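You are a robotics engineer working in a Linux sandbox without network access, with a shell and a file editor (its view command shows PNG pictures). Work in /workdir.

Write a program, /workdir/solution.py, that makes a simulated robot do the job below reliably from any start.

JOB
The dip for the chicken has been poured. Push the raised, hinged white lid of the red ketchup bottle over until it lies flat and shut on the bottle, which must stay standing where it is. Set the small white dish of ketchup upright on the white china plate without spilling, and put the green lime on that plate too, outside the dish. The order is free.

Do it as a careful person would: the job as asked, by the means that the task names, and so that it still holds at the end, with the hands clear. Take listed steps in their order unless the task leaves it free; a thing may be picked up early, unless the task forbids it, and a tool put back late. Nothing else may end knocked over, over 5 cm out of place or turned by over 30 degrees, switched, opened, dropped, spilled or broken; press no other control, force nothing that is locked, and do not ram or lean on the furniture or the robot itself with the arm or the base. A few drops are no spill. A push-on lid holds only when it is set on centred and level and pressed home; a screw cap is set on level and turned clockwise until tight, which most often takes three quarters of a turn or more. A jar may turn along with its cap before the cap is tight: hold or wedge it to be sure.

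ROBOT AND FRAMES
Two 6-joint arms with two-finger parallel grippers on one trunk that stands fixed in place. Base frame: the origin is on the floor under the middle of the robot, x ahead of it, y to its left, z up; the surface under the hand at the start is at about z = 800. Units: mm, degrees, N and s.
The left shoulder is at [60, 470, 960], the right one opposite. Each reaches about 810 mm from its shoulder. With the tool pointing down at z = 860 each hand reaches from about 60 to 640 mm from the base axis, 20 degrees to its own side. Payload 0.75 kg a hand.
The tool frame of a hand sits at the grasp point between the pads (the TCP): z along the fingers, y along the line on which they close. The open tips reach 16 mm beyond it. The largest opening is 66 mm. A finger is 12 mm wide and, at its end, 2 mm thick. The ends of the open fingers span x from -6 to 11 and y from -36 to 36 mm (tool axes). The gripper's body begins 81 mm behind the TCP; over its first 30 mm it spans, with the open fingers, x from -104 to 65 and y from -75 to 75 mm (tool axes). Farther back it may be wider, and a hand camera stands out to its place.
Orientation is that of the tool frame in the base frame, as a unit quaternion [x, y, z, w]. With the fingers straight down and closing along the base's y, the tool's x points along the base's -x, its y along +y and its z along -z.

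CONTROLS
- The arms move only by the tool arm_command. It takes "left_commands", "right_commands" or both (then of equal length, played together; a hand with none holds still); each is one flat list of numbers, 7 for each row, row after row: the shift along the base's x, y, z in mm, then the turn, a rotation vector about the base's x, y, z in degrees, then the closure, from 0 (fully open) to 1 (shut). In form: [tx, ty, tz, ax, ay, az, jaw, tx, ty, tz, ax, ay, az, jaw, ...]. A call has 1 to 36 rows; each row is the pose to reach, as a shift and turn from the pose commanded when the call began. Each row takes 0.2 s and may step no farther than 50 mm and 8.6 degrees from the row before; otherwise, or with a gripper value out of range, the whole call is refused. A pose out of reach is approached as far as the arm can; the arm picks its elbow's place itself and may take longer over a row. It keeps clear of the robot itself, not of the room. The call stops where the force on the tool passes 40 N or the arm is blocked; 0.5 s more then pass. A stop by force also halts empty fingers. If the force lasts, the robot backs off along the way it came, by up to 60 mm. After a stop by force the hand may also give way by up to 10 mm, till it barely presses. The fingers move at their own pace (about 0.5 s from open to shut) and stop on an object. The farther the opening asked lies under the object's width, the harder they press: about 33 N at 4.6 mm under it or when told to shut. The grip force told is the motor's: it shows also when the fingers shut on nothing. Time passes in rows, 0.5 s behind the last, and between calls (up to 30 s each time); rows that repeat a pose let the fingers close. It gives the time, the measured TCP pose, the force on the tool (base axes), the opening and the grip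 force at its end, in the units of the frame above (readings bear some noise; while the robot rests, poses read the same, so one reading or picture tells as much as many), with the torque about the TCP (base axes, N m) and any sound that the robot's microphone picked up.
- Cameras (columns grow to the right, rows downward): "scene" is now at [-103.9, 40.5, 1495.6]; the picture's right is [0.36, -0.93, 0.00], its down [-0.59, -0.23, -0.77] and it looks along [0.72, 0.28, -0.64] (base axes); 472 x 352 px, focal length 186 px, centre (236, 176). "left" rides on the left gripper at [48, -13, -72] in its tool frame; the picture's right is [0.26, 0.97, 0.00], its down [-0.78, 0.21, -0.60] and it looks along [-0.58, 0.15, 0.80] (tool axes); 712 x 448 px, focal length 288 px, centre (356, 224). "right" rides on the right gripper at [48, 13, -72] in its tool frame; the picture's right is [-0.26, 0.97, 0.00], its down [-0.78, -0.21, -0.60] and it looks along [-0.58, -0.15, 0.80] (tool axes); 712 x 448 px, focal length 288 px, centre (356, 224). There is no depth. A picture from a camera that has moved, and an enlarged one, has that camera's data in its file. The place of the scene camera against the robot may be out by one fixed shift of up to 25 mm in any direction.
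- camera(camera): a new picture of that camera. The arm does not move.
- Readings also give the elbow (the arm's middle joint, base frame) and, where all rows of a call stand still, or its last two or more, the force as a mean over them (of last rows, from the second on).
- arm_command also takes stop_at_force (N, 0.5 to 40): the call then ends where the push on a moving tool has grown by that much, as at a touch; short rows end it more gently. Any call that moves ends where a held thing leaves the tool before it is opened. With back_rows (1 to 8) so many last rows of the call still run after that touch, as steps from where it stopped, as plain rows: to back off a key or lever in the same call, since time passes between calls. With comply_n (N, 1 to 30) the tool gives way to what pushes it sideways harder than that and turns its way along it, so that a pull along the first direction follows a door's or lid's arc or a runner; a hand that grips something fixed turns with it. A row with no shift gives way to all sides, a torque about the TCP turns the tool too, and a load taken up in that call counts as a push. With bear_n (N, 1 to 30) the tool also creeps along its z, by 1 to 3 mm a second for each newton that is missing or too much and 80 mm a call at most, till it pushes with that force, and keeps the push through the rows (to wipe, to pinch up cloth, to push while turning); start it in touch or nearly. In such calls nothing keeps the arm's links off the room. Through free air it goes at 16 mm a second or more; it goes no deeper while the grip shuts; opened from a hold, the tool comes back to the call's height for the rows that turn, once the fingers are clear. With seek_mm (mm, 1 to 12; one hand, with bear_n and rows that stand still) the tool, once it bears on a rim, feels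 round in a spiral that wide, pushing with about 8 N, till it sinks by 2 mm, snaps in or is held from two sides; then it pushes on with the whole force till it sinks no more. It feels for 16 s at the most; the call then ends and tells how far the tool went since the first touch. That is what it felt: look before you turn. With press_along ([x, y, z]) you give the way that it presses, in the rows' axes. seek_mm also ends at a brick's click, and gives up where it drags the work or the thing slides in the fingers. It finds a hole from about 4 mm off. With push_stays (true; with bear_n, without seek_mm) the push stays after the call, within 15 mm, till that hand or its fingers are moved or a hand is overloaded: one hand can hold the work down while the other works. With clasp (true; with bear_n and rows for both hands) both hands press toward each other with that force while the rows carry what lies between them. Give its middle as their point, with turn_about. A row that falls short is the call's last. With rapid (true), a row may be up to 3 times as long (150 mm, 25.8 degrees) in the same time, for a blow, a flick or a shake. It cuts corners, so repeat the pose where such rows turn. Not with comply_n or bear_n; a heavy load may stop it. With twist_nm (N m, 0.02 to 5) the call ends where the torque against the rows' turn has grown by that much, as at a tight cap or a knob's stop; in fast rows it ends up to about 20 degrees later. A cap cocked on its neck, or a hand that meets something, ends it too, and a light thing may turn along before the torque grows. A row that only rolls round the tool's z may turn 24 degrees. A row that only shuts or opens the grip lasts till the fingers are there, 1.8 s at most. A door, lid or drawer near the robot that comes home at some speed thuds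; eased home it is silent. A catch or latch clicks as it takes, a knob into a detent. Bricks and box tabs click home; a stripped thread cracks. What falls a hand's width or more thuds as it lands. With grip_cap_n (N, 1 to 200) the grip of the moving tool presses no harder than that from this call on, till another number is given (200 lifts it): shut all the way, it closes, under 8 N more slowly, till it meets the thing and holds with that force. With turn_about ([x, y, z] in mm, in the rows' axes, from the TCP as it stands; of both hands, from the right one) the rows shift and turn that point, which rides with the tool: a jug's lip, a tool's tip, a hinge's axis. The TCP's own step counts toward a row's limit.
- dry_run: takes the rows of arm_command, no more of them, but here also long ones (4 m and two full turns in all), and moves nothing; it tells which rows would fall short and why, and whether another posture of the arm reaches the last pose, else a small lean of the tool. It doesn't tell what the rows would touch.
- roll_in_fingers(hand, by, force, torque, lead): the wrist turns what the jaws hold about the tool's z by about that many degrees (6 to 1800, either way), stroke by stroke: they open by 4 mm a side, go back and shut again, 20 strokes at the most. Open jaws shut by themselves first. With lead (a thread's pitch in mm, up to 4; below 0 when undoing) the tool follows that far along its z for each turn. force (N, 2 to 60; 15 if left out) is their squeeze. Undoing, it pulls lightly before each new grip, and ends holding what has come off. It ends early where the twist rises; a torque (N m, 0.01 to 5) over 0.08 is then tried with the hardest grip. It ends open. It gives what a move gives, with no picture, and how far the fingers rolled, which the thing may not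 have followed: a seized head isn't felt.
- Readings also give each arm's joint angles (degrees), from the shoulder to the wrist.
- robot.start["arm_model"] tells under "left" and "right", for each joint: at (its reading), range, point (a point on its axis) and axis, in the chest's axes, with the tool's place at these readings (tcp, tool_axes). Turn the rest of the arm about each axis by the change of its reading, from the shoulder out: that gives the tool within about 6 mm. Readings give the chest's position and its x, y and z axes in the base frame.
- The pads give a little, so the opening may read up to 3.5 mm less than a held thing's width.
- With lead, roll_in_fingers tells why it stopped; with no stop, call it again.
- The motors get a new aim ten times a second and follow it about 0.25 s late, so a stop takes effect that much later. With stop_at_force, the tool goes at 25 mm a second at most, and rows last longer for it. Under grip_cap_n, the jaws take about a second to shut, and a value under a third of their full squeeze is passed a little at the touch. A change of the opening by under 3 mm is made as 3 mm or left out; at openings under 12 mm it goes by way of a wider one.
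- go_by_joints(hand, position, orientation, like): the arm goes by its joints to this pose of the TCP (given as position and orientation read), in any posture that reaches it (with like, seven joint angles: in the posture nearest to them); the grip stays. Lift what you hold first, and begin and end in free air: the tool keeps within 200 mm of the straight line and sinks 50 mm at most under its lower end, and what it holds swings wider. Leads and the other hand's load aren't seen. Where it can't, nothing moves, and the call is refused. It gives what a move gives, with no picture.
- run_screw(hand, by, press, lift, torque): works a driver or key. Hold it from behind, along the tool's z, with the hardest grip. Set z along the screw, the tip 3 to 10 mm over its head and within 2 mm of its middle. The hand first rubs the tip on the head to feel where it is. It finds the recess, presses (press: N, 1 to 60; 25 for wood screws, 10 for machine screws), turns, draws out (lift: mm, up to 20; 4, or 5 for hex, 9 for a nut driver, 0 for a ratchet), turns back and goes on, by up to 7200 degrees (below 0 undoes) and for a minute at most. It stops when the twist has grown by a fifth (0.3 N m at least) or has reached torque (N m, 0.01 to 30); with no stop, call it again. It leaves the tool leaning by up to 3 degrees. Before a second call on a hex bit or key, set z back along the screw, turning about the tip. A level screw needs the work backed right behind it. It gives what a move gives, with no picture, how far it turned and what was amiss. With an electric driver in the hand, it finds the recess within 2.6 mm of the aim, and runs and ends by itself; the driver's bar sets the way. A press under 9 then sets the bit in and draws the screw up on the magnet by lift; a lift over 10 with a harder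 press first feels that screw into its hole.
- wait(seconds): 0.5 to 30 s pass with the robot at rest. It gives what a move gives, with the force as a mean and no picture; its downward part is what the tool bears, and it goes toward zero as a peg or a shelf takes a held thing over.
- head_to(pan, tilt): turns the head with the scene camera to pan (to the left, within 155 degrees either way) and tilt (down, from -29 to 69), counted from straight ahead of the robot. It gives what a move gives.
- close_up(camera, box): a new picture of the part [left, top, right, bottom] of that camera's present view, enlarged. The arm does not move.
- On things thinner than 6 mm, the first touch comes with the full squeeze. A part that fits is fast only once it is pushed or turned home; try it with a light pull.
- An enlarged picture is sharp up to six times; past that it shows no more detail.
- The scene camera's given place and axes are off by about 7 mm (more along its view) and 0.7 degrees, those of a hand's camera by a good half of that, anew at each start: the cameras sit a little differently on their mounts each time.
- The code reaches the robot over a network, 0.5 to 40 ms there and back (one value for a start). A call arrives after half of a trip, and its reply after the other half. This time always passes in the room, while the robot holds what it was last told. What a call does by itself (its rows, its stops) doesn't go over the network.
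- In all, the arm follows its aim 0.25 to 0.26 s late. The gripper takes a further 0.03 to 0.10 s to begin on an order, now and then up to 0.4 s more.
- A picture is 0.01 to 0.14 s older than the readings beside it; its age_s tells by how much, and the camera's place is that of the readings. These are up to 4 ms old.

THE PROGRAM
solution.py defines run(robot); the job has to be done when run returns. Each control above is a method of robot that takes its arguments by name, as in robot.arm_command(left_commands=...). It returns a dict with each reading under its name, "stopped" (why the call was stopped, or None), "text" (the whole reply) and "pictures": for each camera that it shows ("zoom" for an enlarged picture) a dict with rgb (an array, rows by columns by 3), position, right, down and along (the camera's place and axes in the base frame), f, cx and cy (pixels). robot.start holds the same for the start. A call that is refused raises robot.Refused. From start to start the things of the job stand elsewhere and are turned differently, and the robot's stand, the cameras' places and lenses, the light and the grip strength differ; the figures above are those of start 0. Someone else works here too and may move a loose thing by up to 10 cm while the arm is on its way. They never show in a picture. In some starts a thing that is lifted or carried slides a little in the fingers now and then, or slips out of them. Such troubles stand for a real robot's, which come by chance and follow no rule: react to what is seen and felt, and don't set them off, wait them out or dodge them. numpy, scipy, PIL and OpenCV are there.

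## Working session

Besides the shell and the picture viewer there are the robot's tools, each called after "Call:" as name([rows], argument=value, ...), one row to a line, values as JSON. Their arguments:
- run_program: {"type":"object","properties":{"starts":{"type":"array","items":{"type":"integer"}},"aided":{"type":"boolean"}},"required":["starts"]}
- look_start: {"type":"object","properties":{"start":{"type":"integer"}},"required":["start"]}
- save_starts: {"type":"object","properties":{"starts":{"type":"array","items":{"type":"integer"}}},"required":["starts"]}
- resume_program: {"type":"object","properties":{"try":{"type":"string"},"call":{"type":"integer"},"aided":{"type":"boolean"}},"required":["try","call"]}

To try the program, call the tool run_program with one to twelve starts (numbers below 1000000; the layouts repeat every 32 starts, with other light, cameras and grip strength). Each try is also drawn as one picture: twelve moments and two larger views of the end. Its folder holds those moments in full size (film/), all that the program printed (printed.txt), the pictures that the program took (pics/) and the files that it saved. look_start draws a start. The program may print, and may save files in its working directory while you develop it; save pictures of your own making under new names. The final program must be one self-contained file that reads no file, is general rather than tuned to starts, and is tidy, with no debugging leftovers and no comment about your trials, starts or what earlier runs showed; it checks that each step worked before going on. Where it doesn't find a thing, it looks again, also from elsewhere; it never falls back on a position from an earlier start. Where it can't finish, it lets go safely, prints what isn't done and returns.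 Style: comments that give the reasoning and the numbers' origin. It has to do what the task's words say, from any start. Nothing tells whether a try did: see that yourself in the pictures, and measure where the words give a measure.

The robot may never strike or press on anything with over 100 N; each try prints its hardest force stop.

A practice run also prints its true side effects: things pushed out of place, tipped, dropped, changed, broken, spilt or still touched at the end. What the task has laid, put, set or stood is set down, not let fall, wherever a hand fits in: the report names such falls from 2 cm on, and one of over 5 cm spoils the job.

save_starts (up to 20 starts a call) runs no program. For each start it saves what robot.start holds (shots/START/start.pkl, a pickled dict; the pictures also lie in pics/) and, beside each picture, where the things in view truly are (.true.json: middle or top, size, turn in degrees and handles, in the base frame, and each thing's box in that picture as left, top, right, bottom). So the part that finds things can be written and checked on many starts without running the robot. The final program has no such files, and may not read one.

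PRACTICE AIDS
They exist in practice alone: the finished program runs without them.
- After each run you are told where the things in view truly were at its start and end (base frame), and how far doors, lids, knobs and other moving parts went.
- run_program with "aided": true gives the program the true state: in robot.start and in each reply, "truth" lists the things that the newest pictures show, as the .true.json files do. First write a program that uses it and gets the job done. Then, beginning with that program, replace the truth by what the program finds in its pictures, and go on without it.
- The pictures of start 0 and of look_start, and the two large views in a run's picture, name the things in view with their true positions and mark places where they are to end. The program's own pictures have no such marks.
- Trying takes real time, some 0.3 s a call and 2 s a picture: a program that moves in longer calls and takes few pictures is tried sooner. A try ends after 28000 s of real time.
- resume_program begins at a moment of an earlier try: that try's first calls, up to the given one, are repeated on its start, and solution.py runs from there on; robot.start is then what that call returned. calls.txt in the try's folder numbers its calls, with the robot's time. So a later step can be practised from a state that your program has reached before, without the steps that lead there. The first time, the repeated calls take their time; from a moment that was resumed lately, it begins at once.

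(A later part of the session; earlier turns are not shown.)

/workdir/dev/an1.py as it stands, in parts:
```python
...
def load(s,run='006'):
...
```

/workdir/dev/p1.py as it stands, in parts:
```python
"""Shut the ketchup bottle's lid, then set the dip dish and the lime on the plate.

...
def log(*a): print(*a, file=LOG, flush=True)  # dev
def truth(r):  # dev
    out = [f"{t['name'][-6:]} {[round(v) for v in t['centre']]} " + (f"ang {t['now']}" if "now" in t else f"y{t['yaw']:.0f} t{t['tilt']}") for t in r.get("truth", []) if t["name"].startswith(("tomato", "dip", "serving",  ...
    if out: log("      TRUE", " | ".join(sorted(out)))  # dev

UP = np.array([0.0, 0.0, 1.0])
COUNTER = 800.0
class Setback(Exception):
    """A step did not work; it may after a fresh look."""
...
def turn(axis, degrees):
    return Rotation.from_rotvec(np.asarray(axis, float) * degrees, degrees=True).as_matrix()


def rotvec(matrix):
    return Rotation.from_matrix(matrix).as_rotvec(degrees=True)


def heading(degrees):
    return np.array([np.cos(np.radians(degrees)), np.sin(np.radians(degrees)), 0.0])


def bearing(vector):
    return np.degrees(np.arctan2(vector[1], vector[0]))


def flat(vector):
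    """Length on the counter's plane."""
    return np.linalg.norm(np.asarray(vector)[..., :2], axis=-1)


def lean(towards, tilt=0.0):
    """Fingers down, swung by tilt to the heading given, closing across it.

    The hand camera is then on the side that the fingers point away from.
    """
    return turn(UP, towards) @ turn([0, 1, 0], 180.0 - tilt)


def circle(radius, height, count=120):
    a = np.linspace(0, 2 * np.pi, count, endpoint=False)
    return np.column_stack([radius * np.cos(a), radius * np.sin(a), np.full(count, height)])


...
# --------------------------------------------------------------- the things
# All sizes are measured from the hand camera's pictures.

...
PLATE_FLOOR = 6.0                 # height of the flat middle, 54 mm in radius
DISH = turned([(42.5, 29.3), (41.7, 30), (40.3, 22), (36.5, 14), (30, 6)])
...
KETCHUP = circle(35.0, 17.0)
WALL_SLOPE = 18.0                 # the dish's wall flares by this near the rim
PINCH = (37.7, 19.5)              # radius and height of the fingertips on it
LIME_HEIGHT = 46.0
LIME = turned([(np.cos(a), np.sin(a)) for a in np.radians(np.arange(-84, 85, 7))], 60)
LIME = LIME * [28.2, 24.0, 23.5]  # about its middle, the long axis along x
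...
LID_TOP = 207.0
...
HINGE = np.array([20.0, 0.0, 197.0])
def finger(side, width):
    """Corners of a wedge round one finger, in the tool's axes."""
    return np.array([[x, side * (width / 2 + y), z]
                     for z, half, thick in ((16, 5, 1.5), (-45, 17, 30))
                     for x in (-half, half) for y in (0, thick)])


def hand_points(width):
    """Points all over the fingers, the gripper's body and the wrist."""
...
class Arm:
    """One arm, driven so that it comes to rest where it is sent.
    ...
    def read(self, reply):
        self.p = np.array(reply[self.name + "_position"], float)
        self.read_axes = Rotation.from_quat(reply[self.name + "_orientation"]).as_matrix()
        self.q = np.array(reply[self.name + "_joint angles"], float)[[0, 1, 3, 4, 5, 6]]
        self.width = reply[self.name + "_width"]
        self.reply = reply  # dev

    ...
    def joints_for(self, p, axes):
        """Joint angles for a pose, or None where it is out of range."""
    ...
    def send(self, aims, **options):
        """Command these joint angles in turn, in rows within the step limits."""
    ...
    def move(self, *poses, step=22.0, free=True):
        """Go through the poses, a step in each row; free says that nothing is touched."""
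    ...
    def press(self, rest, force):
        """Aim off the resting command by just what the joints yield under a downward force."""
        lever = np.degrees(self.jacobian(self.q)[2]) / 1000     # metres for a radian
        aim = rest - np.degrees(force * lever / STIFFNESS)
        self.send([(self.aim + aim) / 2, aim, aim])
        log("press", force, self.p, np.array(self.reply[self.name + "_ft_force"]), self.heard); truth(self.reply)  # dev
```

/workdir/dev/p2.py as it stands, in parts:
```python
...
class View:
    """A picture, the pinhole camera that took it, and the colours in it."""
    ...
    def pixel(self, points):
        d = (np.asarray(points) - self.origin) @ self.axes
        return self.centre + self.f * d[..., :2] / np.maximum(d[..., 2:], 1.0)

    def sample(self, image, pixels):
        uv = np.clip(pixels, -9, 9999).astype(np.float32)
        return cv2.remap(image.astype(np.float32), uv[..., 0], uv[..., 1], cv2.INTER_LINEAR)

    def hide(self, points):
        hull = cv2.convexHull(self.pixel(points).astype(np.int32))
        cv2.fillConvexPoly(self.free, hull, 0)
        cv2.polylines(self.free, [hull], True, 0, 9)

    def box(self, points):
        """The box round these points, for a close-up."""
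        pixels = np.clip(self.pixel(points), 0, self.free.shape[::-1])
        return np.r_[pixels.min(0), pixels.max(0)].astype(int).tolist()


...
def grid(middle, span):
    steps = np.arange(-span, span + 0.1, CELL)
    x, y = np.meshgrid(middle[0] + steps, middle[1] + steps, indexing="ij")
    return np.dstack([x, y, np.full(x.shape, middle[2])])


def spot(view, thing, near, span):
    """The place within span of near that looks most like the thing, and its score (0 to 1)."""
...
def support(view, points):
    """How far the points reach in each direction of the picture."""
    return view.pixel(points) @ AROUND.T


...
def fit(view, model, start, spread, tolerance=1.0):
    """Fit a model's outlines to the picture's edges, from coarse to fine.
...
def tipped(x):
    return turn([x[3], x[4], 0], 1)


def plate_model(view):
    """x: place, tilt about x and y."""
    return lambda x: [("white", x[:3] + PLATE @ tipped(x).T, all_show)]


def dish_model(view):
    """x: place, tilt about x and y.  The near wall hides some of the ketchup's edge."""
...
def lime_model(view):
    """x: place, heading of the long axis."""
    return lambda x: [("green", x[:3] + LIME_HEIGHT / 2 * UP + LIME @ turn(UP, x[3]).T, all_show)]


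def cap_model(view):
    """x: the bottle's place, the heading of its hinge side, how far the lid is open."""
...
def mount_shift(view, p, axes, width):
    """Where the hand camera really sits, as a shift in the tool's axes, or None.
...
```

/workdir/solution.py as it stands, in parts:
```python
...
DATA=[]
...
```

```bash
cd /workdir/dev; cat > p3.py <<'E'

# ------------------------------------------------------------------ the job

# The plate's well is about 130 mm across and the dish and the lime take 140 at
# the height of the dish's rim, so they go on opposite sides of the middle.
DISH_OFF_MIDDLE = 25.0
LIME_FROM_DISH = 73.0
LOW_CARRY = 36.0                  # clears the plate's rim (24 mm), and a slip falls little
HIGH_CARRY = 66.0                 # clears a lime or a garlic bulb too
LIME_GRIP = 16.0                  # N: ample for a 70 g fruit, and no bruise


class Job:
    def __init__(self, robot):
        self.robot = robot
        self.arm = Arm(robot, "left")
        self.mount = np.zeros(3)        # the hand camera's shift on its mount
        self.scene_shift = np.zeros(3)  # from the head camera's places to the hand's
        self.at = {}                    # where each thing was last seen
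        self.clutter = np.zeros((0, 3))
        self.wall = 600.0
        self.hinge, self.lid_angle = 0.0, 110.0
        self.lime_heading = 0.0
        self.dish_up = UP
        self.held = None

    # ---- looking

    def survey(self, *needed):
        """Find the things with the head camera, turning the head for those needed."""
        for pan, tilt in ((15, 50), (35, 55), (-5, 42), (20, 68)):
            self.robot.head_to(pan=pan, tilt=tilt)
            reply = self.robot.camera(camera="scene")
            view = View(reply["pictures"]["scene"])
            view.origin += self.scene_shift
            found = {}
            for thing in ("plate", "dish", "lime", "bottle"):
                place, score = spot(view, thing, np.array([380.0, 200.0, COUNTER]), 480)
                log("survey", thing, place, round(score, 2))  # dev
                if score > 0.6:
                    found[thing] = place
            if self.scene_shift.any():
                found.pop("bottle", None)       # the hand camera has measured it better
            self.at.update(found)
            if all(thing in found for thing in needed):
                self.map_clutter(view)
                return
        raise Setback("could not find the " + " and the ".join(needed))

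    def map_clutter(self, view):
        """Note all that stands out from the dark counter, and the wall on the left."""
        places = grid([450.0, 350.0, COUNTER + 15], 450)
        bright = cv2.medianBlur(view.sample(view.bright, view.pixel(places)), 5)
        ahead = abs(places[:, 0, 0] - 450) < 170
        stands_out = bright > 1.6 * np.percentile(bright[ahead], 35) + 12
        walled = (stands_out[ahead].mean(0) > 0.8) & (places[0, :, 1] > self.arm.shoulder[1])
        if walled.any():
            self.wall = places[0, walled.argmax(), 1]
        self.clutter = places[::2, ::2][stands_out[::2, ::2]]
        for thing, radius in (("plate", 112), ("dish", 58), ("lime", 45)):
            self.clutter = self.clutter[flat(self.clutter - self.at[thing]) > radius]
        log("wall", self.wall, "clutter", len(self.clutter))  # dev

    def in_the_way(self, *others):
        """The clutter, with the outlines of these things added."""
        radius = {"plate": 95, "dish": 43, "lime": 29}
        return np.concatenate([self.clutter] + [self.at[o] + circle(radius[o], 0, 36) for o in others])

    def look(self, box=None):
        """A picture of the hand camera, placed as truly as is known."""
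        arm = self.arm
        if box is None:
            reply = self.robot.camera(camera=arm.name)
        else:
            reply = self.robot.close_up(camera=arm.name, box=box)
        arm.read(reply)
        view = View(reply["pictures"][arm.name if box is None else "zoom"])
        view.origin = arm.p + arm.level @ (view.origin + arm.read_axes @ self.mount - arm.p)
        view.axes = arm.level @ view.axes
        for side in (-1, 1):
            view.hide(arm.p + finger(side, arm.width) @ arm.axes.T)
        PICS.append(dict(pic=reply["pictures"][arm.name if box is None else "zoom"], origin=view.origin.copy(), axes=view.axes.copy(), p=arm.p, R=arm.axes, w=arm.width, fits=[], truth=reply.get("truth"))); view.note = PICS[-1]["fits"]; truth(reply)  # dev
        return view

    def best_fit(self, view, thing, model, extras, spread, least, tolerance=1.0):
        """Fit the thing where it was last seen, else where the picture suggests."""
        known = self.at["bottle" if thing == "cap" else thing]
        for searched in (False, True):
            place = spot(view, thing, known, 150)[0] if searched else known
            x, count, in_view = max(
                (fit(view, model, np.r_[place, extra], np.r_[30, 30, 30, spread], tolerance)
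                 for extra in extras), key=lambda result: result[1])
            log(f"see {thing} #{len(PICS) - 1}", x, count, in_view, "searched" * searched); view.note.append((thing, x))  # dev
            # The size gives the distance, so a wrong thing comes out at a wrong height.
            if count >= max(least, 0.55 * in_view) and abs(x[2] - known[2]) < 28:
                return x
        return None

    def relevel(self, view, x):
        """What stands flat but looks tilted shows the tilt of the hand's readings."""
        back, arm = tipped(x).T, self.arm
        arm.level = back @ arm.level
        view.origin, view.axes = arm.p + back @ (view.origin - arm.p), back @ view.axes
        log("level", rotvec(arm.level))  # dev
        return arm.p + back @ (x[:3] - arm.p)

    def see_plate(self, view, level=True):
        # With little of the rim in view its tilt is uncertain, and is kept as known.
        x = self.best_fit(view, "plate", plate_model(view), [(0, 0)], [5, 5] if level else [0.3, 0.3], 16)
        if x is None or flat(x[3:]) > 9:
            return False
        self.at["plate"] = self.relevel(view, x) if level else x[:3]
        return True

    def see_dish(self, view, level=False):
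        x = self.best_fit(view, "dish", dish_model(view), [(0, 0)], [5, 5], 40)
        if x is None:
            return False
        level = level and flat(x[3:]) < 6
        self.at["dish"] = self.relevel(view, x) if level else x[:3]
        self.dish_up = UP if level else tipped(x) @ UP
        return True

    def see_lime(self, view):
        # A lime is only roughly an ellipsoid, hence the wider tolerance.
        headings = [(self.lime_heading + a,) for a in (0, 60, 120)]
        x = self.best_fit(view, "lime", lime_model(view), headings, [60], 22, 2.5)
        if x is None:
            return False
        self.at["lime"], self.lime_heading = x[:3], x[3]
        return True

    def see_cap(self, view):
        guesses = [(self.hinge, self.lid_angle)]
        x = self.best_fit(view, "cap", cap_model(view), guesses, [8, 20], 45)
        if x is None:
            guesses = [(self.hinge, angle) for angle in (0, 30, 70, 110, 145)]
            guesses += [(self.hinge + a, 110) for a in range(30, 360, 30)]
            x = self.best_fit(view, "cap", cap_model(view), guesses, [8, 20], 45)
        if x is None:
            return False
        self.at["bottle"], self.lid_angle = x[:3], x[4]
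        if self.lid_angle > 45:     # a lid that lies nearly flat doesn't show its hinge side
            self.hinge = x[3]
        return True

    def find(self, thing, vantage, see):
        """Go to look at a thing until it is seen where it was expected."""
        for _ in range(4):
            expected = self.at[thing]
            self.travel(*vantage(), opening=66.0)
            if not see(self.look()):
                self.stand_clear()
                self.survey(thing)
            elif flat(self.at[thing] - expected) < 25:
                return
        raise Setback("could not get a good look at the " + thing)

    # ---- choosing poses

    def room(self, p, axes):
        """The hand's distance from the bottle and the wall."""
        points = p + hand_points(self.arm.width) @ axes.T
        if "bottle" not in self.at:
            return self.wall - points[:, 1].max()
        height = points[:, 2] - self.at["bottle"][2]
        # The body is 82 mm wide; a raised lid stands out by 47 mm and up to 240.
        radius, top = (47, 240) if self.lid_angle > 20 else (np.where(height < 170, 43, 25), 212)
        gap = np.hypot(np.maximum(flat(points - self.at["bottle"]) - radius, 0), np.maximum(height - top, 0))
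        return min(gap.min(), self.wall - points[:, 1].max())

    def awkwardness(self, poses):
        """Small for poses with room round the hand and joints far from their ends."""
        worst = 0.0
        for pose in poses:
            q, room = self.arm.joints_for(*pose), self.room(*pose)
            if q is None or room < 10:
                return np.inf
            worst = max(worst, (q[5] / 110) ** 2 + (q[3] / 60) ** 2 + (max(35 - q[4], 0) / 15) ** 2
                        + (max(abs(q[2] - 100) - 52, 0) / 12) ** 2 + (max(50 - room, 0) / 15) ** 2)
        return worst

    def choose(self, options, what):
        """Of (poses, extra cost) pairs, the poses that suit the arm best."""
        costs = [self.awkwardness(poses) + extra for poses, extra in options]
        if not np.isfinite(min(costs)):
            raise Setback("the arm cannot reach to " + what)
        log("choose", what, int(np.argmin(costs)), round(min(costs), 2))  # dev
        return options[int(np.argmin(costs))][0]

    def travel(self, p, axes, opening):
        """Take the empty hand to a pose: up, across by the joints, and down."""
        arm = self.arm
        least = min(25, self.room(arm.p, arm.axes) - 3, self.room(p, axes) - 3)
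        for height in COUNTER + np.array([105, 135, 170, 210, 250, 290]):
            ends = [(np.maximum(e, [-np.inf, -np.inf, height]), a) for e, a in ((arm.p, arm.axes), (p, axes))]
            joints = [arm.joints_for(*end) for end in ends]
            if joints[0] is None or joints[1] is None:
                continue
            count = 2 + int(abs(joints[1] - joints[0]).max() / 4)
            across = [(e, arm.level @ a) for e, a in map(arm.pose_of, np.linspace(*joints, count))]
            if all(self.room(*pose) > least and pose[0][2] > COUNTER + 95 for pose in across):
                if ends[0][0][2] > arm.p[2] + 5:
                    arm.move(ends[0])       # the fingers open only once they are clear
                arm.opening = opening
                arm.move(*across[1:], (p, axes), step=35.0)
                return
        raise Setback("no clear way for the hand")

    def stand_clear(self):
        """Lift the hand to the left, out of the head camera's view of the counter."""
        p = np.array([300.0, 400.0, COUNTER + 300])
        self.travel(p, lean(self.arm.towards(p)), opening=66.0)

    # ---- getting ready

    def park_right_hand(self):
        right = Arm(self.robot, "right")
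        if right.p[1] > -400:       # it may start above the bottle
            right.move((np.array([280.0, -470.0, max(right.p[2], 1150.0)]), right.axes), step=35.0)

    def over_plate(self):
        """From here the whole plate shows, behind the fingertips."""
        towards = self.arm.towards(self.at["plate"])
        return self.choose([([(self.at["plate"] + 15 * UP - axes @ [-back, 17, 150], axes)], extra)
                            for axes, back, extra in (
                                (lean(towards + a, tilt), 52, tilt / 10)
                                for a in (0, -30, 30) for tilt in (0, 12, 24))], "the plate")[0]

    def calibrate(self):
        """Find the hand camera's true place from the fingertips, seen against the plate."""
        arm = self.arm
        for opening in (44.0, 32.0, 38.0):
            self.find("plate", self.over_plate, self.see_plate)
            # The line of sight through the tips is to meet the plate's middle.
            p, axes = self.over_plate()
            arm.opening = opening
            arm.move((p + axes @ [18, 0, 22], axes))
            tips = np.concatenate([finger(side, arm.width)[:4] for side in (-1, 1)])
            window = np.concatenate([tips + [x, y, 0] for x in (-11, 11) for y in (-9, 9)])
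            view = self.look(self.look().box(arm.p + window @ arm.axes.T))
            shift = mount_shift(view, arm.p, arm.axes, arm.width)
            if shift is not None:
                self.mount += shift
                self.see_plate(self.look())
                return
        raise Setback("the fingertips do not show against the plate")

    # ---- the lid

    def cap_vantage(self, distance):
        """The camera looks down at the cap at about 40 degrees, to have the counter behind it."""
        top = self.at["bottle"] + LID_TOP * UP
        towards = self.arm.towards(top)
        camera = top - distance * (0.77 * heading(towards) - 0.64 * UP)
        options = []
        for tilt in range(26, 60, 4):
            axes = lean(towards - 8, tilt)
            options.append(([(camera - axes @ [48, -13, -72], axes)], tilt / 4))
        return self.choose(options, "look at the cap")[0]

    def shut_lid(self):
        arm = self.arm
        from_scene = self.at["bottle"]
        self.find("bottle", lambda: self.cap_vantage(200), self.see_cap)
        if not self.scene_shift.any():
            self.scene_shift = (self.at["bottle"] - from_scene) * [1, 1, 0]
            for thing in ("dish", "lime"):
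                self.at[thing] = self.at[thing] + self.scene_shift
            self.clutter += self.scene_shift
        self.find("bottle", lambda: self.cap_vantage(165), self.see_cap)

        def behind_lid(angle, gap=0.0):
            """A point off the lid's top, 30 mm from the hinge: good leverage, yet over the bottle's foot."""
            point = HINGE + turn([0, 1, 0], angle) @ [-30, 0, LID_TOP - HINGE[2] + gap]
            return self.at["bottle"] + turn(UP, self.hinge) @ point

        start = behind_lid(max(self.lid_angle, 0), 28)
        points = [np.r_[start[:2], self.at["bottle"][2] + 265], start]
        points += [behind_lid(angle) for angle in np.arange(self.lid_angle, 14, -12)]
        points += [behind_lid(0, 7), behind_lid(0, -4)]
        # The shut fingers lean out just as far as the reach needs, and touch with their lower corner.
        for tilt in range(44, 80, 3):
            leans = [lean(arm.towards(point), tilt) for point in points]
            poses = [(point - axes @ [5, 0, 16], axes) for point, axes in zip(points, leans)]
            joints = [arm.joints_for(*pose) for pose in poses]
            if all(q is not None and q[2] > 36 for q in joints):
                break
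        else:
            raise Setback("the arm cannot reach behind the lid")
        log("lid tilt", tilt)  # dev

        arm.opening = 0.0
        arm.move(poses[0])
        arm.move(poses[1], step=10.0)
        arm.heard = ""
        arm.move(*poses[2:-1], step=6.0)
        truth(arm.reply)  # dev
        arm.move(poses[-1], step=3.0, free=False)
        truth(arm.reply)  # dev
        # The catch's force is unknown: press a little harder each time, till it clicks.
        rest, touch = arm.aim, arm.p
        for force in (2, 4, 6, 8, 11, 14, 17, 20, 24, 28):
            if "click" in arm.heard or np.linalg.norm(arm.p - touch) > 9:   # or the bottle gives way
                break
            arm.press(rest, force)
        clicked = "click" in arm.heard
        arm.send(np.linspace(arm.aim, rest, 4)[1:])
        arm.move((poses[-1][0] + 40 * UP, poses[-1][1]), step=10.0)
        self.lid_angle = 0.0
        self.find("bottle", lambda: self.cap_vantage(165), self.see_cap)
        # Resting on its catch, the lid stands about 5 degrees open.
        if self.lid_angle > (8 if clicked else 1.5):
            raise Setback("the lid is still open")

    # ---- the dish

    def dish_poses(self, axes):
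        """To look from, to start in from, and to pinch the wall.  axes lean like the wall."""
        out = heading(bearing(-axes[:, 2]))
        dish = self.at["dish"]
        pinch = dish + PINCH[0] * out + PINCH[1] * UP - 16 * axes[:, 2]
        return [(p, axes) for p in (dish + 110 * UP + 20 * out, pinch - 30 * axes[:, 2], pinch)]

    def dish_vantage(self):
        """The dish is wider than the gripper opens, so it is taken by the wall, on a free side."""
        things = self.in_the_way("lime", "plate")
        options = []
        for out in range(0, 360, 15):
            gap = flat(things - self.at["dish"] - 62 * heading(out)).min()
            for roll in (90, -90):
                axes = lean(out + 180, WALL_SLOPE) @ turn(UP, roll)
                options.append((self.dish_poses(axes), (max(45 - gap, 0) / 10) ** 2))
        p, self.grasp_axes = self.choose(options, "the dish")[0]
        return p, self.grasp_axes

    def pick_dish(self):
        arm = self.arm
        self.find("dish", self.dish_vantage, lambda view: self.see_dish(view, level=True))
        arm.opening = 24.0
        arm.move(self.dish_poses(self.grasp_axes)[1], step=15.0)
        # Stopping short once lets the last millimetres be measured and made without turning round.
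        for short in (6.0, 0.0):
            expected = self.at["dish"]
            if not self.see_dish(self.look(), level=True) or flat(self.at["dish"] - expected) > 9:
                raise Setback("the dish is not where it was")
            p, axes = self.dish_poses(self.grasp_axes)[2]
            arm.move((p - short * axes[:, 2], axes), step=8.0)
        self.see_dish(self.look())  # dev
        arm.grip(0.0, rows=4, grip_cap_n=200)
        self.see_dish(self.look())  # dev
        self.held = "dish"
        ground = self.at["dish"]
        arm.move((arm.p + 14 * UP, arm.axes), step=5.0)
        self.at["dish"] = ground + 14 * UP

    def dish_in_hand(self, view):
        """Gives a function: the hand's pose that holds the dish level at a place."""
        arm = self.arm
        seen = self.see_dish(view)
        dish = self.at["dish"]
        # It hangs by its wall, so the fingertips must still be under the rim and on the wall.
        tips = arm.p + 16 * arm.axes[:, 2] - dish
        height = tips @ self.dish_up
        log("dish in hand: tips at height", round(height, 1), "radius", round(np.linalg.norm(tips - height * self.dish_up), 1), "up", self.dish_up * 57.3)  # dev
        if not seen or height > 31 or np.linalg.norm(tips) > 58:
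            self.held = None
            raise Setback("the dish is not in the fingers")
        view.hide(dish + DISH)
        axes = turn(np.cross(self.dish_up, UP), np.degrees(1)) @ arm.axes
        offset = arm.axes.T @ (dish - arm.p)
        return lambda place, swing=0.0: (place - turn(UP, swing) @ axes @ offset, turn(UP, swing) @ axes)

    def carry_height(self, thing, goal, radius, *others):
        """Low, unless something stands close to the straight way."""
        start = self.at[thing]
        things = self.in_the_way(*others)
        gaps = np.array([flat(things - place) for place in np.linspace(start, goal, 20)])
        passed = gaps.min(0) < np.minimum(radius + 30, np.minimum(gaps[0], gaps[-1]) - 3)
        return HIGH_CARRY if passed.any() else LOW_CARRY

    def dish_goal(self):
        """The far side of the plate, square to the bottle, which leaves room for the lime's grip."""
        plate = self.at["plate"]
        side = heading(bearing(self.at["bottle"] - plate) + 90)
        return plate + DISH_OFF_MIDDLE * side * np.sign(side[0]) + PLATE_FLOOR * UP

    def carry(self, thing, pose_at, goal, height, swings):
        """Carry the thing at this height to above the goal, turning only about the vertical."""
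        arm = self.arm
        start = self.at[thing]
        lifted = np.r_[start[:2], max(start[2], self.at["plate"][2] + height)]
        above = np.r_[goal[:2], self.at["plate"][2] + height]
        options = []
        for swing, extra in swings:
            way = [pose_at(lifted + s * (above - lifted), s * swing) for s in np.linspace(0, 1, 7)]
            options.append((way + [pose_at(goal, swing)], extra))
        way = self.choose(options, "carry the " + thing)[:-1]
        arm.move(way[0], step=8.0)
        arm.move(*way[1:], step=14.0)
        self.at[thing] = above

    def place_dish(self):
        arm = self.arm
        pose_at = self.dish_in_hand(self.look())
        goal = self.dish_goal()
        height = self.carry_height("dish", goal, 60, "lime")
        self.carry("dish", pose_at, goal, height, [(a, (a / 60) ** 2) for a in range(-150, 151, 15)])
        for gap in (14.0, -2.5):
            view = self.look()
            pose_at = self.dish_in_hand(view)
            expected = self.at["plate"]
            if not self.see_plate(view, level=False):
                self.survey("plate")
                raise Setback("the plate is not where it was")
            if flat(self.at["plate"] - expected) > 15:
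                raise Setback("the plate is not where it was")
            arm.move(pose_at(self.dish_goal() + gap * UP), step=4.0, free=gap > 0)
            self.at["dish"] = self.dish_goal() + max(gap, 0) * UP
        view = self.look(); self.see_dish(view); self.see_plate(view, False)  # dev
        arm.grip(20.0)
        self.held = None
        arm.move((arm.p - 35 * arm.axes[:, 2], arm.axes), step=8.0)
        truth(arm.reply)  # dev

    # ---- the lime

    def lime_poses(self, axes):
        """To look from, to start in from, and to grip.

        The tips end 10 mm under the lime's middle: deep enough to hold, and
        above the plate's slope when they open again.
        """
        grip = self.at["lime"] + (LIME_HEIGHT / 2 - 10) * UP - 16 * axes[:, 2]
        return [(grip - back * axes[:, 2], axes) for back in (90, 48, 0)]

    def lime_vantage(self):
        """The fingers close across the lime's short axis, leaning only if the reach needs it."""
        options = [(self.lime_poses(lean(self.lime_heading + end + skew, tilt)),
                    (tilt / 12) ** 2 + (skew / 8) ** 2)
                   for end in (0, 180) for skew in (0, -15, 15) for tilt in (0, 12, -12, 24, -24)]
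        p, self.grasp_axes = self.choose(options, "the lime")[0]
        return p, self.grasp_axes

    def pick_lime(self):
        arm = self.arm
        self.find("lime", self.lime_vantage, self.see_lime)
        self.travel(*self.lime_vantage(), opening=66.0)
        arm.move(self.lime_poses(self.grasp_axes)[1], step=15.0)
        expected = self.at["lime"]
        if not self.see_lime(self.look()) or flat(self.at["lime"] - expected) > 15:
            raise Setback("the lime is not where it was")
        p, axes = self.lime_poses(self.grasp_axes)[2]
        arm.move((p - 36 * axes[:, 2], axes), (p, axes), step=8.0)
        self.see_lime(self.look())  # dev
        arm.grip(0.0, rows=6, grip_cap_n=LIME_GRIP)
        if arm.width < 35:
            raise Setback("the fingers missed the lime")
        self.held = "lime"
        arm.move((arm.p + 14 * UP, arm.axes), step=5.0)
        self.at["lime"] = self.at["lime"] + 14 * UP

    def lime_in_hand(self, view):
        """Gives a function: the hand's pose that holds the lime at a place."""
        arm = self.arm
        if arm.width < 35:
            self.held = None
            raise Setback("the lime is not in the fingers")
        self.see_lime(view)
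        view.hide(self.at["lime"] + LIME_HEIGHT / 2 * UP + LIME)
        axes, offset = arm.axes, self.at["lime"] - arm.p
        log("lime in hand", axes.T @ (offset + LIME_HEIGHT / 2 * UP))  # dev
        return lambda place, swing=0.0: (place - turn(UP, swing) @ offset, turn(UP, swing) @ axes)

    def lime_goal(self):
        """Across the plate's middle from the dish."""
        plate, dish = self.at["plate"], self.dish_on_plate
        return plate + dish - LIME_FROM_DISH * heading(bearing(dish)) + PLATE_FLOOR * UP

    def place_lime(self):
        arm = self.arm
        pose_at = self.lime_in_hand(self.look())
        goal = self.lime_goal()
        # One end points at the dish, so that neither finger comes between the two.
        along = (bearing(self.dish_on_plate) - bearing(arm.axes[:, 0]) + 90) % 180 - 90
        swings = [(along + a + skew, (skew / 8) ** 2) for a in (0, -180, 180) for skew in (0, -15, 15)]
        self.carry("lime", pose_at, goal, self.carry_height("lime", goal, 40, "dish"), swings)
        for gap in (22.0, -2.0):
            view = self.look()
            pose_at = self.lime_in_hand(view)
            expected = self.at["plate"]
            if not self.see_plate(view, level=False):
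                self.survey("plate")
                raise Setback("the plate is not where it was")
            if flat(self.at["plate"] - expected) > 15:
                raise Setback("the plate is not where it was")
            arm.move(pose_at(self.lime_goal() + gap * UP), step=4.0, free=gap > 0)
            self.at["lime"] = self.lime_goal() + max(gap, 0) * UP
        view = self.look(); self.see_lime(view); self.see_plate(view, False)  # dev
        arm.grip(min(arm.width + 13, 66.0))
        self.held = None
        arm.move((arm.p - 55 * arm.axes[:, 2], arm.axes), step=8.0)
        truth(arm.reply)  # dev

    # ---- checking

    def served(self):
        """Look at the plate, and tell which things are on it as they should be."""
        self.find("plate", self.over_plate, self.see_plate)
        view, plate, done = self.look(), self.at["plate"], set()
        if flat(self.at["dish"] - plate) < 120 and self.see_dish(view):
            self.dish_on_plate = (self.at["dish"] - plate) * [1, 1, 0]
            log("dish on plate", self.at["dish"] - plate, self.dish_up * 57.3)  # dev
            if flat(self.dish_on_plate) < 45 and flat(self.dish_up) < np.sin(np.radians(10)):
                done.add("dish")
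        if flat(self.at["lime"] - plate) < 120 and self.see_lime(view):
            lime = self.at["lime"]
            log("lime on plate", lime - plate, flat(lime - self.at["dish"]))  # dev
            if flat(lime - plate) < 75 and flat(lime - self.at["dish"]) > 55:
                done.add("lime")
        return done

    def serve(self, thing):
        pick, place = {"dish": (self.pick_dish, self.place_dish), "lime": (self.pick_lime, self.place_lime)}[thing]
        if self.held != thing:
            pick()
        place()
        if thing not in self.served():
            raise Setback("the %s is not well on the plate" % thing)

    def attempt(self, step, *arguments):
        for _ in range(4):
            try:
                step(*arguments)
                return True
            except (Setback, self.robot.Refused) as trouble:
                print("%s: %s" % (step.__name__, trouble))
                log("SETBACK", step.__name__, trouble)  # dev
        return False


def run(robot):
    job = Job(robot)
    try:  # dev
        job.park_right_hand()
        job.attempt(job.survey, "plate", "dish", "lime", "bottle")
        job.attempt(job.calibrate)
        job.attempt(job.shut_lid)
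        job.attempt(job.serve, "dish")
        job.attempt(job.serve, "lime")
        job.stand_clear()
    finally:  # dev
        pickle.dump(dict(pics=PICS, data=DATA), open("log.pkl", "wb"))  # dev
E
cat > mk.sh <<'E'
#!/bin/bash
cd /workdir/dev; cat p1.py p2.py p3.py > ../solution.py; python -c "import ast;ast.parse(open('/workdir/solution.py').read())"
E
./mk.sh
cat > t.py <<'E'
import os,sys,glob,json
os.chdir('/tmp'); exec(open('/workdir/solution.py').read()); os.chdir('/workdir/dev')
from PIL import Image
def loadpic(f):
    p=json.load(open(f[:-4]+'.json')); p={k:np.array(v) for k,v in p.items()}; p['rgb']=np.array(Image.open(f).convert('RGB')); return p
MODELS=dict(plate=plate_model,dish=dish_model,lime=lime_model,cap=cap_model)
def hview(e):
    v=View(e['pic']); v.origin,v.axes=e['origin'].copy(),e['axes'].copy(); v.rgb=e['pic']['rgb'].copy(); v.note=[]
    for s in(-1,1): v.hide(e['p']+finger(s,e['w'])@e['R'].T)
    return v
def draw(v,thing,x,col=(0,255,255)):
    im=v.rgb
    for sh,P,keep in MODELS[thing](v)(x):
        Q=P[support(v,P).argmax(0)]
        for u in v.pixel(Q[keep(Q)]):
            u=np.round(u).astype(int)
            if 0<=u[0]<im.shape[1]-1 and 0<=u[1]<im.shape[0]-1: im[u[1]:u[1]+2,u[0]:u[0]+2]=col
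    return im
def sheet(ims,n,sc=1,f='/tmp/m.png'):
    ims=[cv2.resize(i,None,fx=sc,fy=sc,interpolation=cv2.INTER_AREA if sc<1 else cv2.INTER_NEAREST) for i in ims]
    while len(ims)%n: ims.append(ims[0]*0)
    Image.fromarray(np.vstack([np.hstack(ims[i:i+n]) for i in range(0,len(ims),n)])).save(f)
E
cat > show.py <<'E'
from t import *
# show.py run ncols scale [indices]
D=pickle.load(open(glob.glob(f'../runs/{sys.argv[1]}*/log.pkl')[0],'rb')); ims=[]
idx=eval(sys.argv[4]) if len(sys.argv)>4 else range(len(D['pics']))
for k in idx:
    if k>=len(D['pics']): continue
    e=D['pics'][k]; v=hview(e)
    for th,x in dict(e['fits']).items(): draw(v,th,x)
    im=np.zeros((448,712,3),np.uint8); h,w=v.rgb.shape[:2]; im[:h,:w]=v.rgb[:448,:712]; im=im[:330,90:620].copy(); cv2.putText(im,str(k),(3,25),0,.9,(255,255,0),2); ims.append(im)
sheet(ims,int(sys.argv[2]),float(sys.argv[3]))
E
cat > t4.py <<'E'
from t import *
class A: shoulder=np.array([60,470,960.])
ims=[]
for s in range(32):
    j=Job.__new__(Job); j.arm=A; j.wall=0
    v=View(loadpic(f'../shots/{s}/pics/000_scene.png'))
    j.at={t:spot(v,t,np.array([380.,200,800]),480)[0] for t in ('plate','dish','lime','bottle')}
    j.map_clutter(v)
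    P=grid([450,350,815.],450); uv=v.pixel(P).astype(np.float32); im=cv2.remap(loadpic(f'../shots/{s}/pics/000_scene.png')['rgb'],uv[...,0],uv[...,1],1)
    ij=np.round((j.clutter[:,:2]-P[0,0,:2])/3).astype(int); im[ij[:,0],ij[:,1]]=(255,0,255); im[:,int((j.wall-P[0,0,1])/3)]=(255,255,0)
    ims.append(im[40:240][::-1,::-1].copy())
sheet(ims,6,1)
E
python t4.py
```

```text
(no output)
```

View /tmp/m.png

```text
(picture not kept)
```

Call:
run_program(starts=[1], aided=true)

```text
start 1: the program crashed; ended at 7 s after 6 calls; force stops 0; side effects: none; picture: runs/011_start1/film.png
truly, at the start (base frame, mm): tomato ketchup bottle flip lid middle [431.0, 7.0, 1014.0], turned to 110.0 degrees (shut 0.0, open 150.0); dip dish middle [427.0, 396.0, 815.0], turned 150.0 degrees; serving plate middle [430.0, 187.0, 812.0], turned -90.0 degrees; lime middle [272.0, 227.0, 823.0], turned -135.0 degrees; skimmer middle [624.0, -305.0, 1054.0], turned 136.0 degrees; fried drumstick middle [615.0, -562.0, 936.0], turned -90.0 degrees; fried thigh middle [644.0, -495.0, 943.0], turned -90.0 degrees; left burner knob middle [575.0, -400.0, 858.0], turned to -0.0 degrees (shut 0.0, open 170.0); mesh colander middle [659.0, -552.0, 945.0], turned -90.0 degrees; long fried chicken piece middle [715.0, -386.0, 1072.0], turned -90.0 degrees; middle burner knob middle [567.0, -630.0, 858.0], turned to -0.0 degrees (shut 0.0, open 170.0); tomato ketchup bottle middle [400.0, 7.0, 898.0], turned -90.0 degrees; small fried chicken piece middle [692.0, -477.0, 944.0], turned -89.0 degrees; fried drumstick middle [681.0, -553.0, 938.0], turned -90.0 degrees; fried thigh middle [665.0, -611.0, 938.0], turned -90.0 degrees
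truly, at the end (base frame, mm): tomato ketchup bottle flip lid middle [431.0, 7.0, 1014.0], turned to 110.0 degrees (shut 0.0, open 150.0); dip dish middle [427.0, 396.0, 815.0], turned 150.0 degrees; serving plate middle [430.0, 187.0, 812.0], turned -90.0 degrees; lime middle [272.0, 227.0, 823.0], turned -135.0 degrees; tomato ketchup bottle middle [400.0, 7.0, 898.0], turned -90.0 degrees; garlic bulb middle [540.0, 502.0, 826.0], turned -90.0 degrees; top left unit drawer middle [560.0, 385.0, 680.0], slid to 0.0 (shut 0.0, open 595.0); raw chicken plate middle [585.0, -48.0, 809.0], turned -90.0 degrees; red pressure pin middle [756.0, 322.0, 833.0], slid to -0.0 (shut 0.0, open 7.0); skimmer middle [624.0, -305.0, 1054.0], turned 136.0 degrees; fried drumstick middle [615.0, -562.0, 936.0], turned -90.0 degrees; fried thigh middle [644.0, -495.0, 943.0], turned -90.0 degrees; pressure cooker lid middle [765.0, 301.0, 832.0], turned -65.0 degrees; left burner knob middle [575.0, -400.0, 858.0], turned to -0.0 degrees (shut 0.0, open 170.0); onion middle [590.0, 577.0, 839.0], turned -90.0 degrees; mesh colander middle [659.0, -552.0, 945.0], turned -90.0 degrees
truly, parts that move: tomato ketchup bottle flip lid turns from 0 (shut) to 150 (open) degrees: 110 at the start, 110 to 110 on the way, 110 at the end; left burner knob turns from 0 (shut) to 170 (open) degrees: -0 at the start, -0 to -0 on the way, -0 at the end; middle burner knob turns from 0 (shut) to 170 (open) degrees: -0 at the start, -0 to -0 on the way, -0 at the end; top left unit drawer slides from 0 (shut) to 595 (open) mm: 0 at the start, 0 to 0 on the way, 0 at the end; red pressure pin slides from 0 (shut) to 7 (open) mm: -0 at the start, -0 to -0 on the way, -0 at the end
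Traceback (most recent call last):
  File "solution.py", line 1026, in run
    job.attempt(job.calibrate)
    ~~~~~~~~~~~^^^^^^^^^^^^^^^
  File "solution.py", line 1013, in attempt
    step(*arguments)
    ~~~~^^^^^^^^^^^^
  File "solution.py", line 713, in calibrate
    self.find("plate", self.over_plate, self.see_plate)
    ~~~~~~~~~^^^^^^^^^^^^^^^^^^^^^^^^^^^^^^^^^^^^^^^^^^
  File "solution.py", line 631, in find
    if not see(self.look()):
               ~~~~~~~~~^^
  File "solution.py", line 555, in look
    arm.read(reply)
    ~~~~~~~~^^^^^^^
  File "solution.py", line 146, in read
    self.p = np.array(reply[self.name + "_position"], float)
                      ~~~~~^^^^^^^^^^^^^^^^^^^^^^^^^
KeyError: 'left_position'
```

```bash
cd /workdir; cut -c1-190 $(ls -d runs/* | tail -1)/log.txt | head -150
```

```text
survey plate [440. 185. 800.] 0.99
survey dish [434. 392. 800.] 0.88
survey lime [278. 224. 800.] 0.97
survey bottle [413.   2. 800.] 0.97
wall 677.0 clutter 6033
choose the plate 3 0.08
  t=7.4 to [403.9 226.1 965. ] err [-0.4  1.3 -1. ] [0. 0. 0.] F [ 1.  -1.9  6.2] w 66.1 q [ 35  14  90   0  76 -32] [-1  1  1  0 -1 -1]
```

```bash
cd /workdir/dev; python - <<'E'
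s=open('p3.py').read()
s=s.replace("        arm.read(reply)\n        view = View","        view = View")
open('p3.py','w').write(s)
E
./mk.sh; wc -l p?.py
cat > ../last.sh <<'E'
#!/bin/bash
cd /workdir; cut -c1-${2:-175} $(ls -d runs/*start${1:-*} | tail -1)/log.txt
E
chmod +x ../last.sh
```

```text
  270 p1.py
  209 p2.py
  552 p3.py
 1031 total
```

Call:
run_program(starts=[1], aided=true)

```text
start 1: the program crashed; ended at 84 s after 68 calls; force stops 0; side effects: lime is still touched; dip dish was let fall 4 cm into its place; picture: runs/012_start1/film.png
truly, at the start (base frame, mm): tomato ketchup bottle flip lid middle [431.0, 7.0, 1014.0], turned to 110.0 degrees (shut 0.0, open 150.0); dip dish middle [427.0, 396.0, 815.0], turned 150.0 degrees; serving plate middle [430.0, 187.0, 812.0], turned -90.0 degrees; lime middle [272.0, 227.0, 823.0], turned -135.0 degrees; skimmer middle [624.0, -305.0, 1054.0], turned 136.0 degrees; fried drumstick middle [615.0, -562.0, 936.0], turned -90.0 degrees; fried thigh middle [644.0, -495.0, 943.0], turned -90.0 degrees; left burner knob middle [575.0, -400.0, 858.0], turned to -0.0 degrees (shut 0.0, open 170.0); mesh colander middle [659.0, -552.0, 945.0], turned -90.0 degrees; long fried chicken piece middle [715.0, -386.0, 1072.0], turned -90.0 degrees; middle burner knob middle [567.0, -630.0, 858.0], turned to -0.0 degrees (shut 0.0, open 170.0); tomato ketchup bottle middle [400.0, 7.0, 898.0], turned -90.0 degrees; small fried chicken piece middle [692.0, -477.0, 944.0], turned -89.0 degrees; fried drumstick middle [681.0, -553.0, 938.0], turned -90.0 degrees; fried thigh middle [665.0, -611.0, 938.0], turned -90.0 degrees
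truly, at the end (base frame, mm): tomato ketchup bottle flip lid middle [400.0, 7.0, 1000.0], turned to -0.0 degrees (shut 0.0, open 150.0); dip dish middle [455.0, 180.0, 821.0], turned 88.0 degrees; serving plate middle [430.0, 187.0, 812.0], turned -90.0 degrees; lime middle [270.0, 230.0, 836.0], turned -135.0 degrees; tomato ketchup bottle middle [400.0, 7.0, 898.0], turned -90.0 degrees; top left unit drawer middle [560.0, 385.0, 680.0], slid to 0.0 (shut 0.0, open 595.0); skimmer middle [624.0, -305.0, 1054.0], turned 136.0 degrees; fried drumstick middle [615.0, -562.0, 936.0], turned -90.0 degrees; fried thigh middle [644.0, -495.0, 943.0], turned -90.0 degrees; left burner knob middle [575.0, -400.0, 858.0], turned to -0.0 degrees (shut 0.0, open 170.0); raw chicken plate middle [585.0, -48.0, 809.0], turned -90.0 degrees; mesh colander middle [659.0, -552.0, 945.0], turned -90.0 degrees; long fried chicken piece middle [715.0, -386.0, 1072.0], turned -90.0 degrees; middle burner knob middle [567.0, -630.0, 858.0], turned to -0.0 degrees (shut 0.0, open 170.0); small fried chicken piece middle [692.0, -477.0, 944.0], turned -89.0 degrees; fried drumstick middle [681.0, -553.0, 938.0], turned -90.0 degrees
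truly, parts that move: tomato ketchup bottle flip lid turns from 0 (shut) to 150 (open) degrees: 110 at the start, -0 to 121.5 on the way, -0 at the end; left burner knob turns from 0 (shut) to 170 (open) degrees: -0 at the start, -0 to -0 on the way, -0 at the end; middle burner knob turns from 0 (shut) to 170 (open) degrees: -0 at the start, -0 to -0 on the way, -0 at the end; top left unit drawer slides from 0 (shut) to 595 (open) mm: 0 at the start, 0 to 0 on the way, 0 at the end; red pressure pin slides from 0 (shut) to 7 (open) mm: -0 at the start, -0 to -0 on the way, -0 at the end; second left unit drawer slides from 0 (shut) to 595 (open) mm: 0 at the start, 0 to 0 on the way, 0 at the end
serve: the plate is not where it was
serve: the plate is not where it was
serve: the plate is not where it was
serve: the plate is not where it was
Traceback (most recent call last):
  File "solution.py", line 1028, in run
    job.attempt(job.serve, "lime")
    ~~~~~~~~~~~^^^^^^^^^^^^^^^^^^^
  File "solution.py", line 1012, in attempt
    step(*arguments)
    ~~~~^^^^^^^^^^^^
  File "solution.py", line 1005, in serve
    place()
    ~~~~~^^
  File "solution.py", line 961, in place_lime
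    goal = self.lime_goal()
  File "solution.py", line 955, in lime_goal
    plate, dish = self.at["plate"], self.dish_on_plate
                                    ^^^^^^^^^^^^^^^^^^
AttributeError: 'Job' object has no attribute 'dish_on_plate'
```

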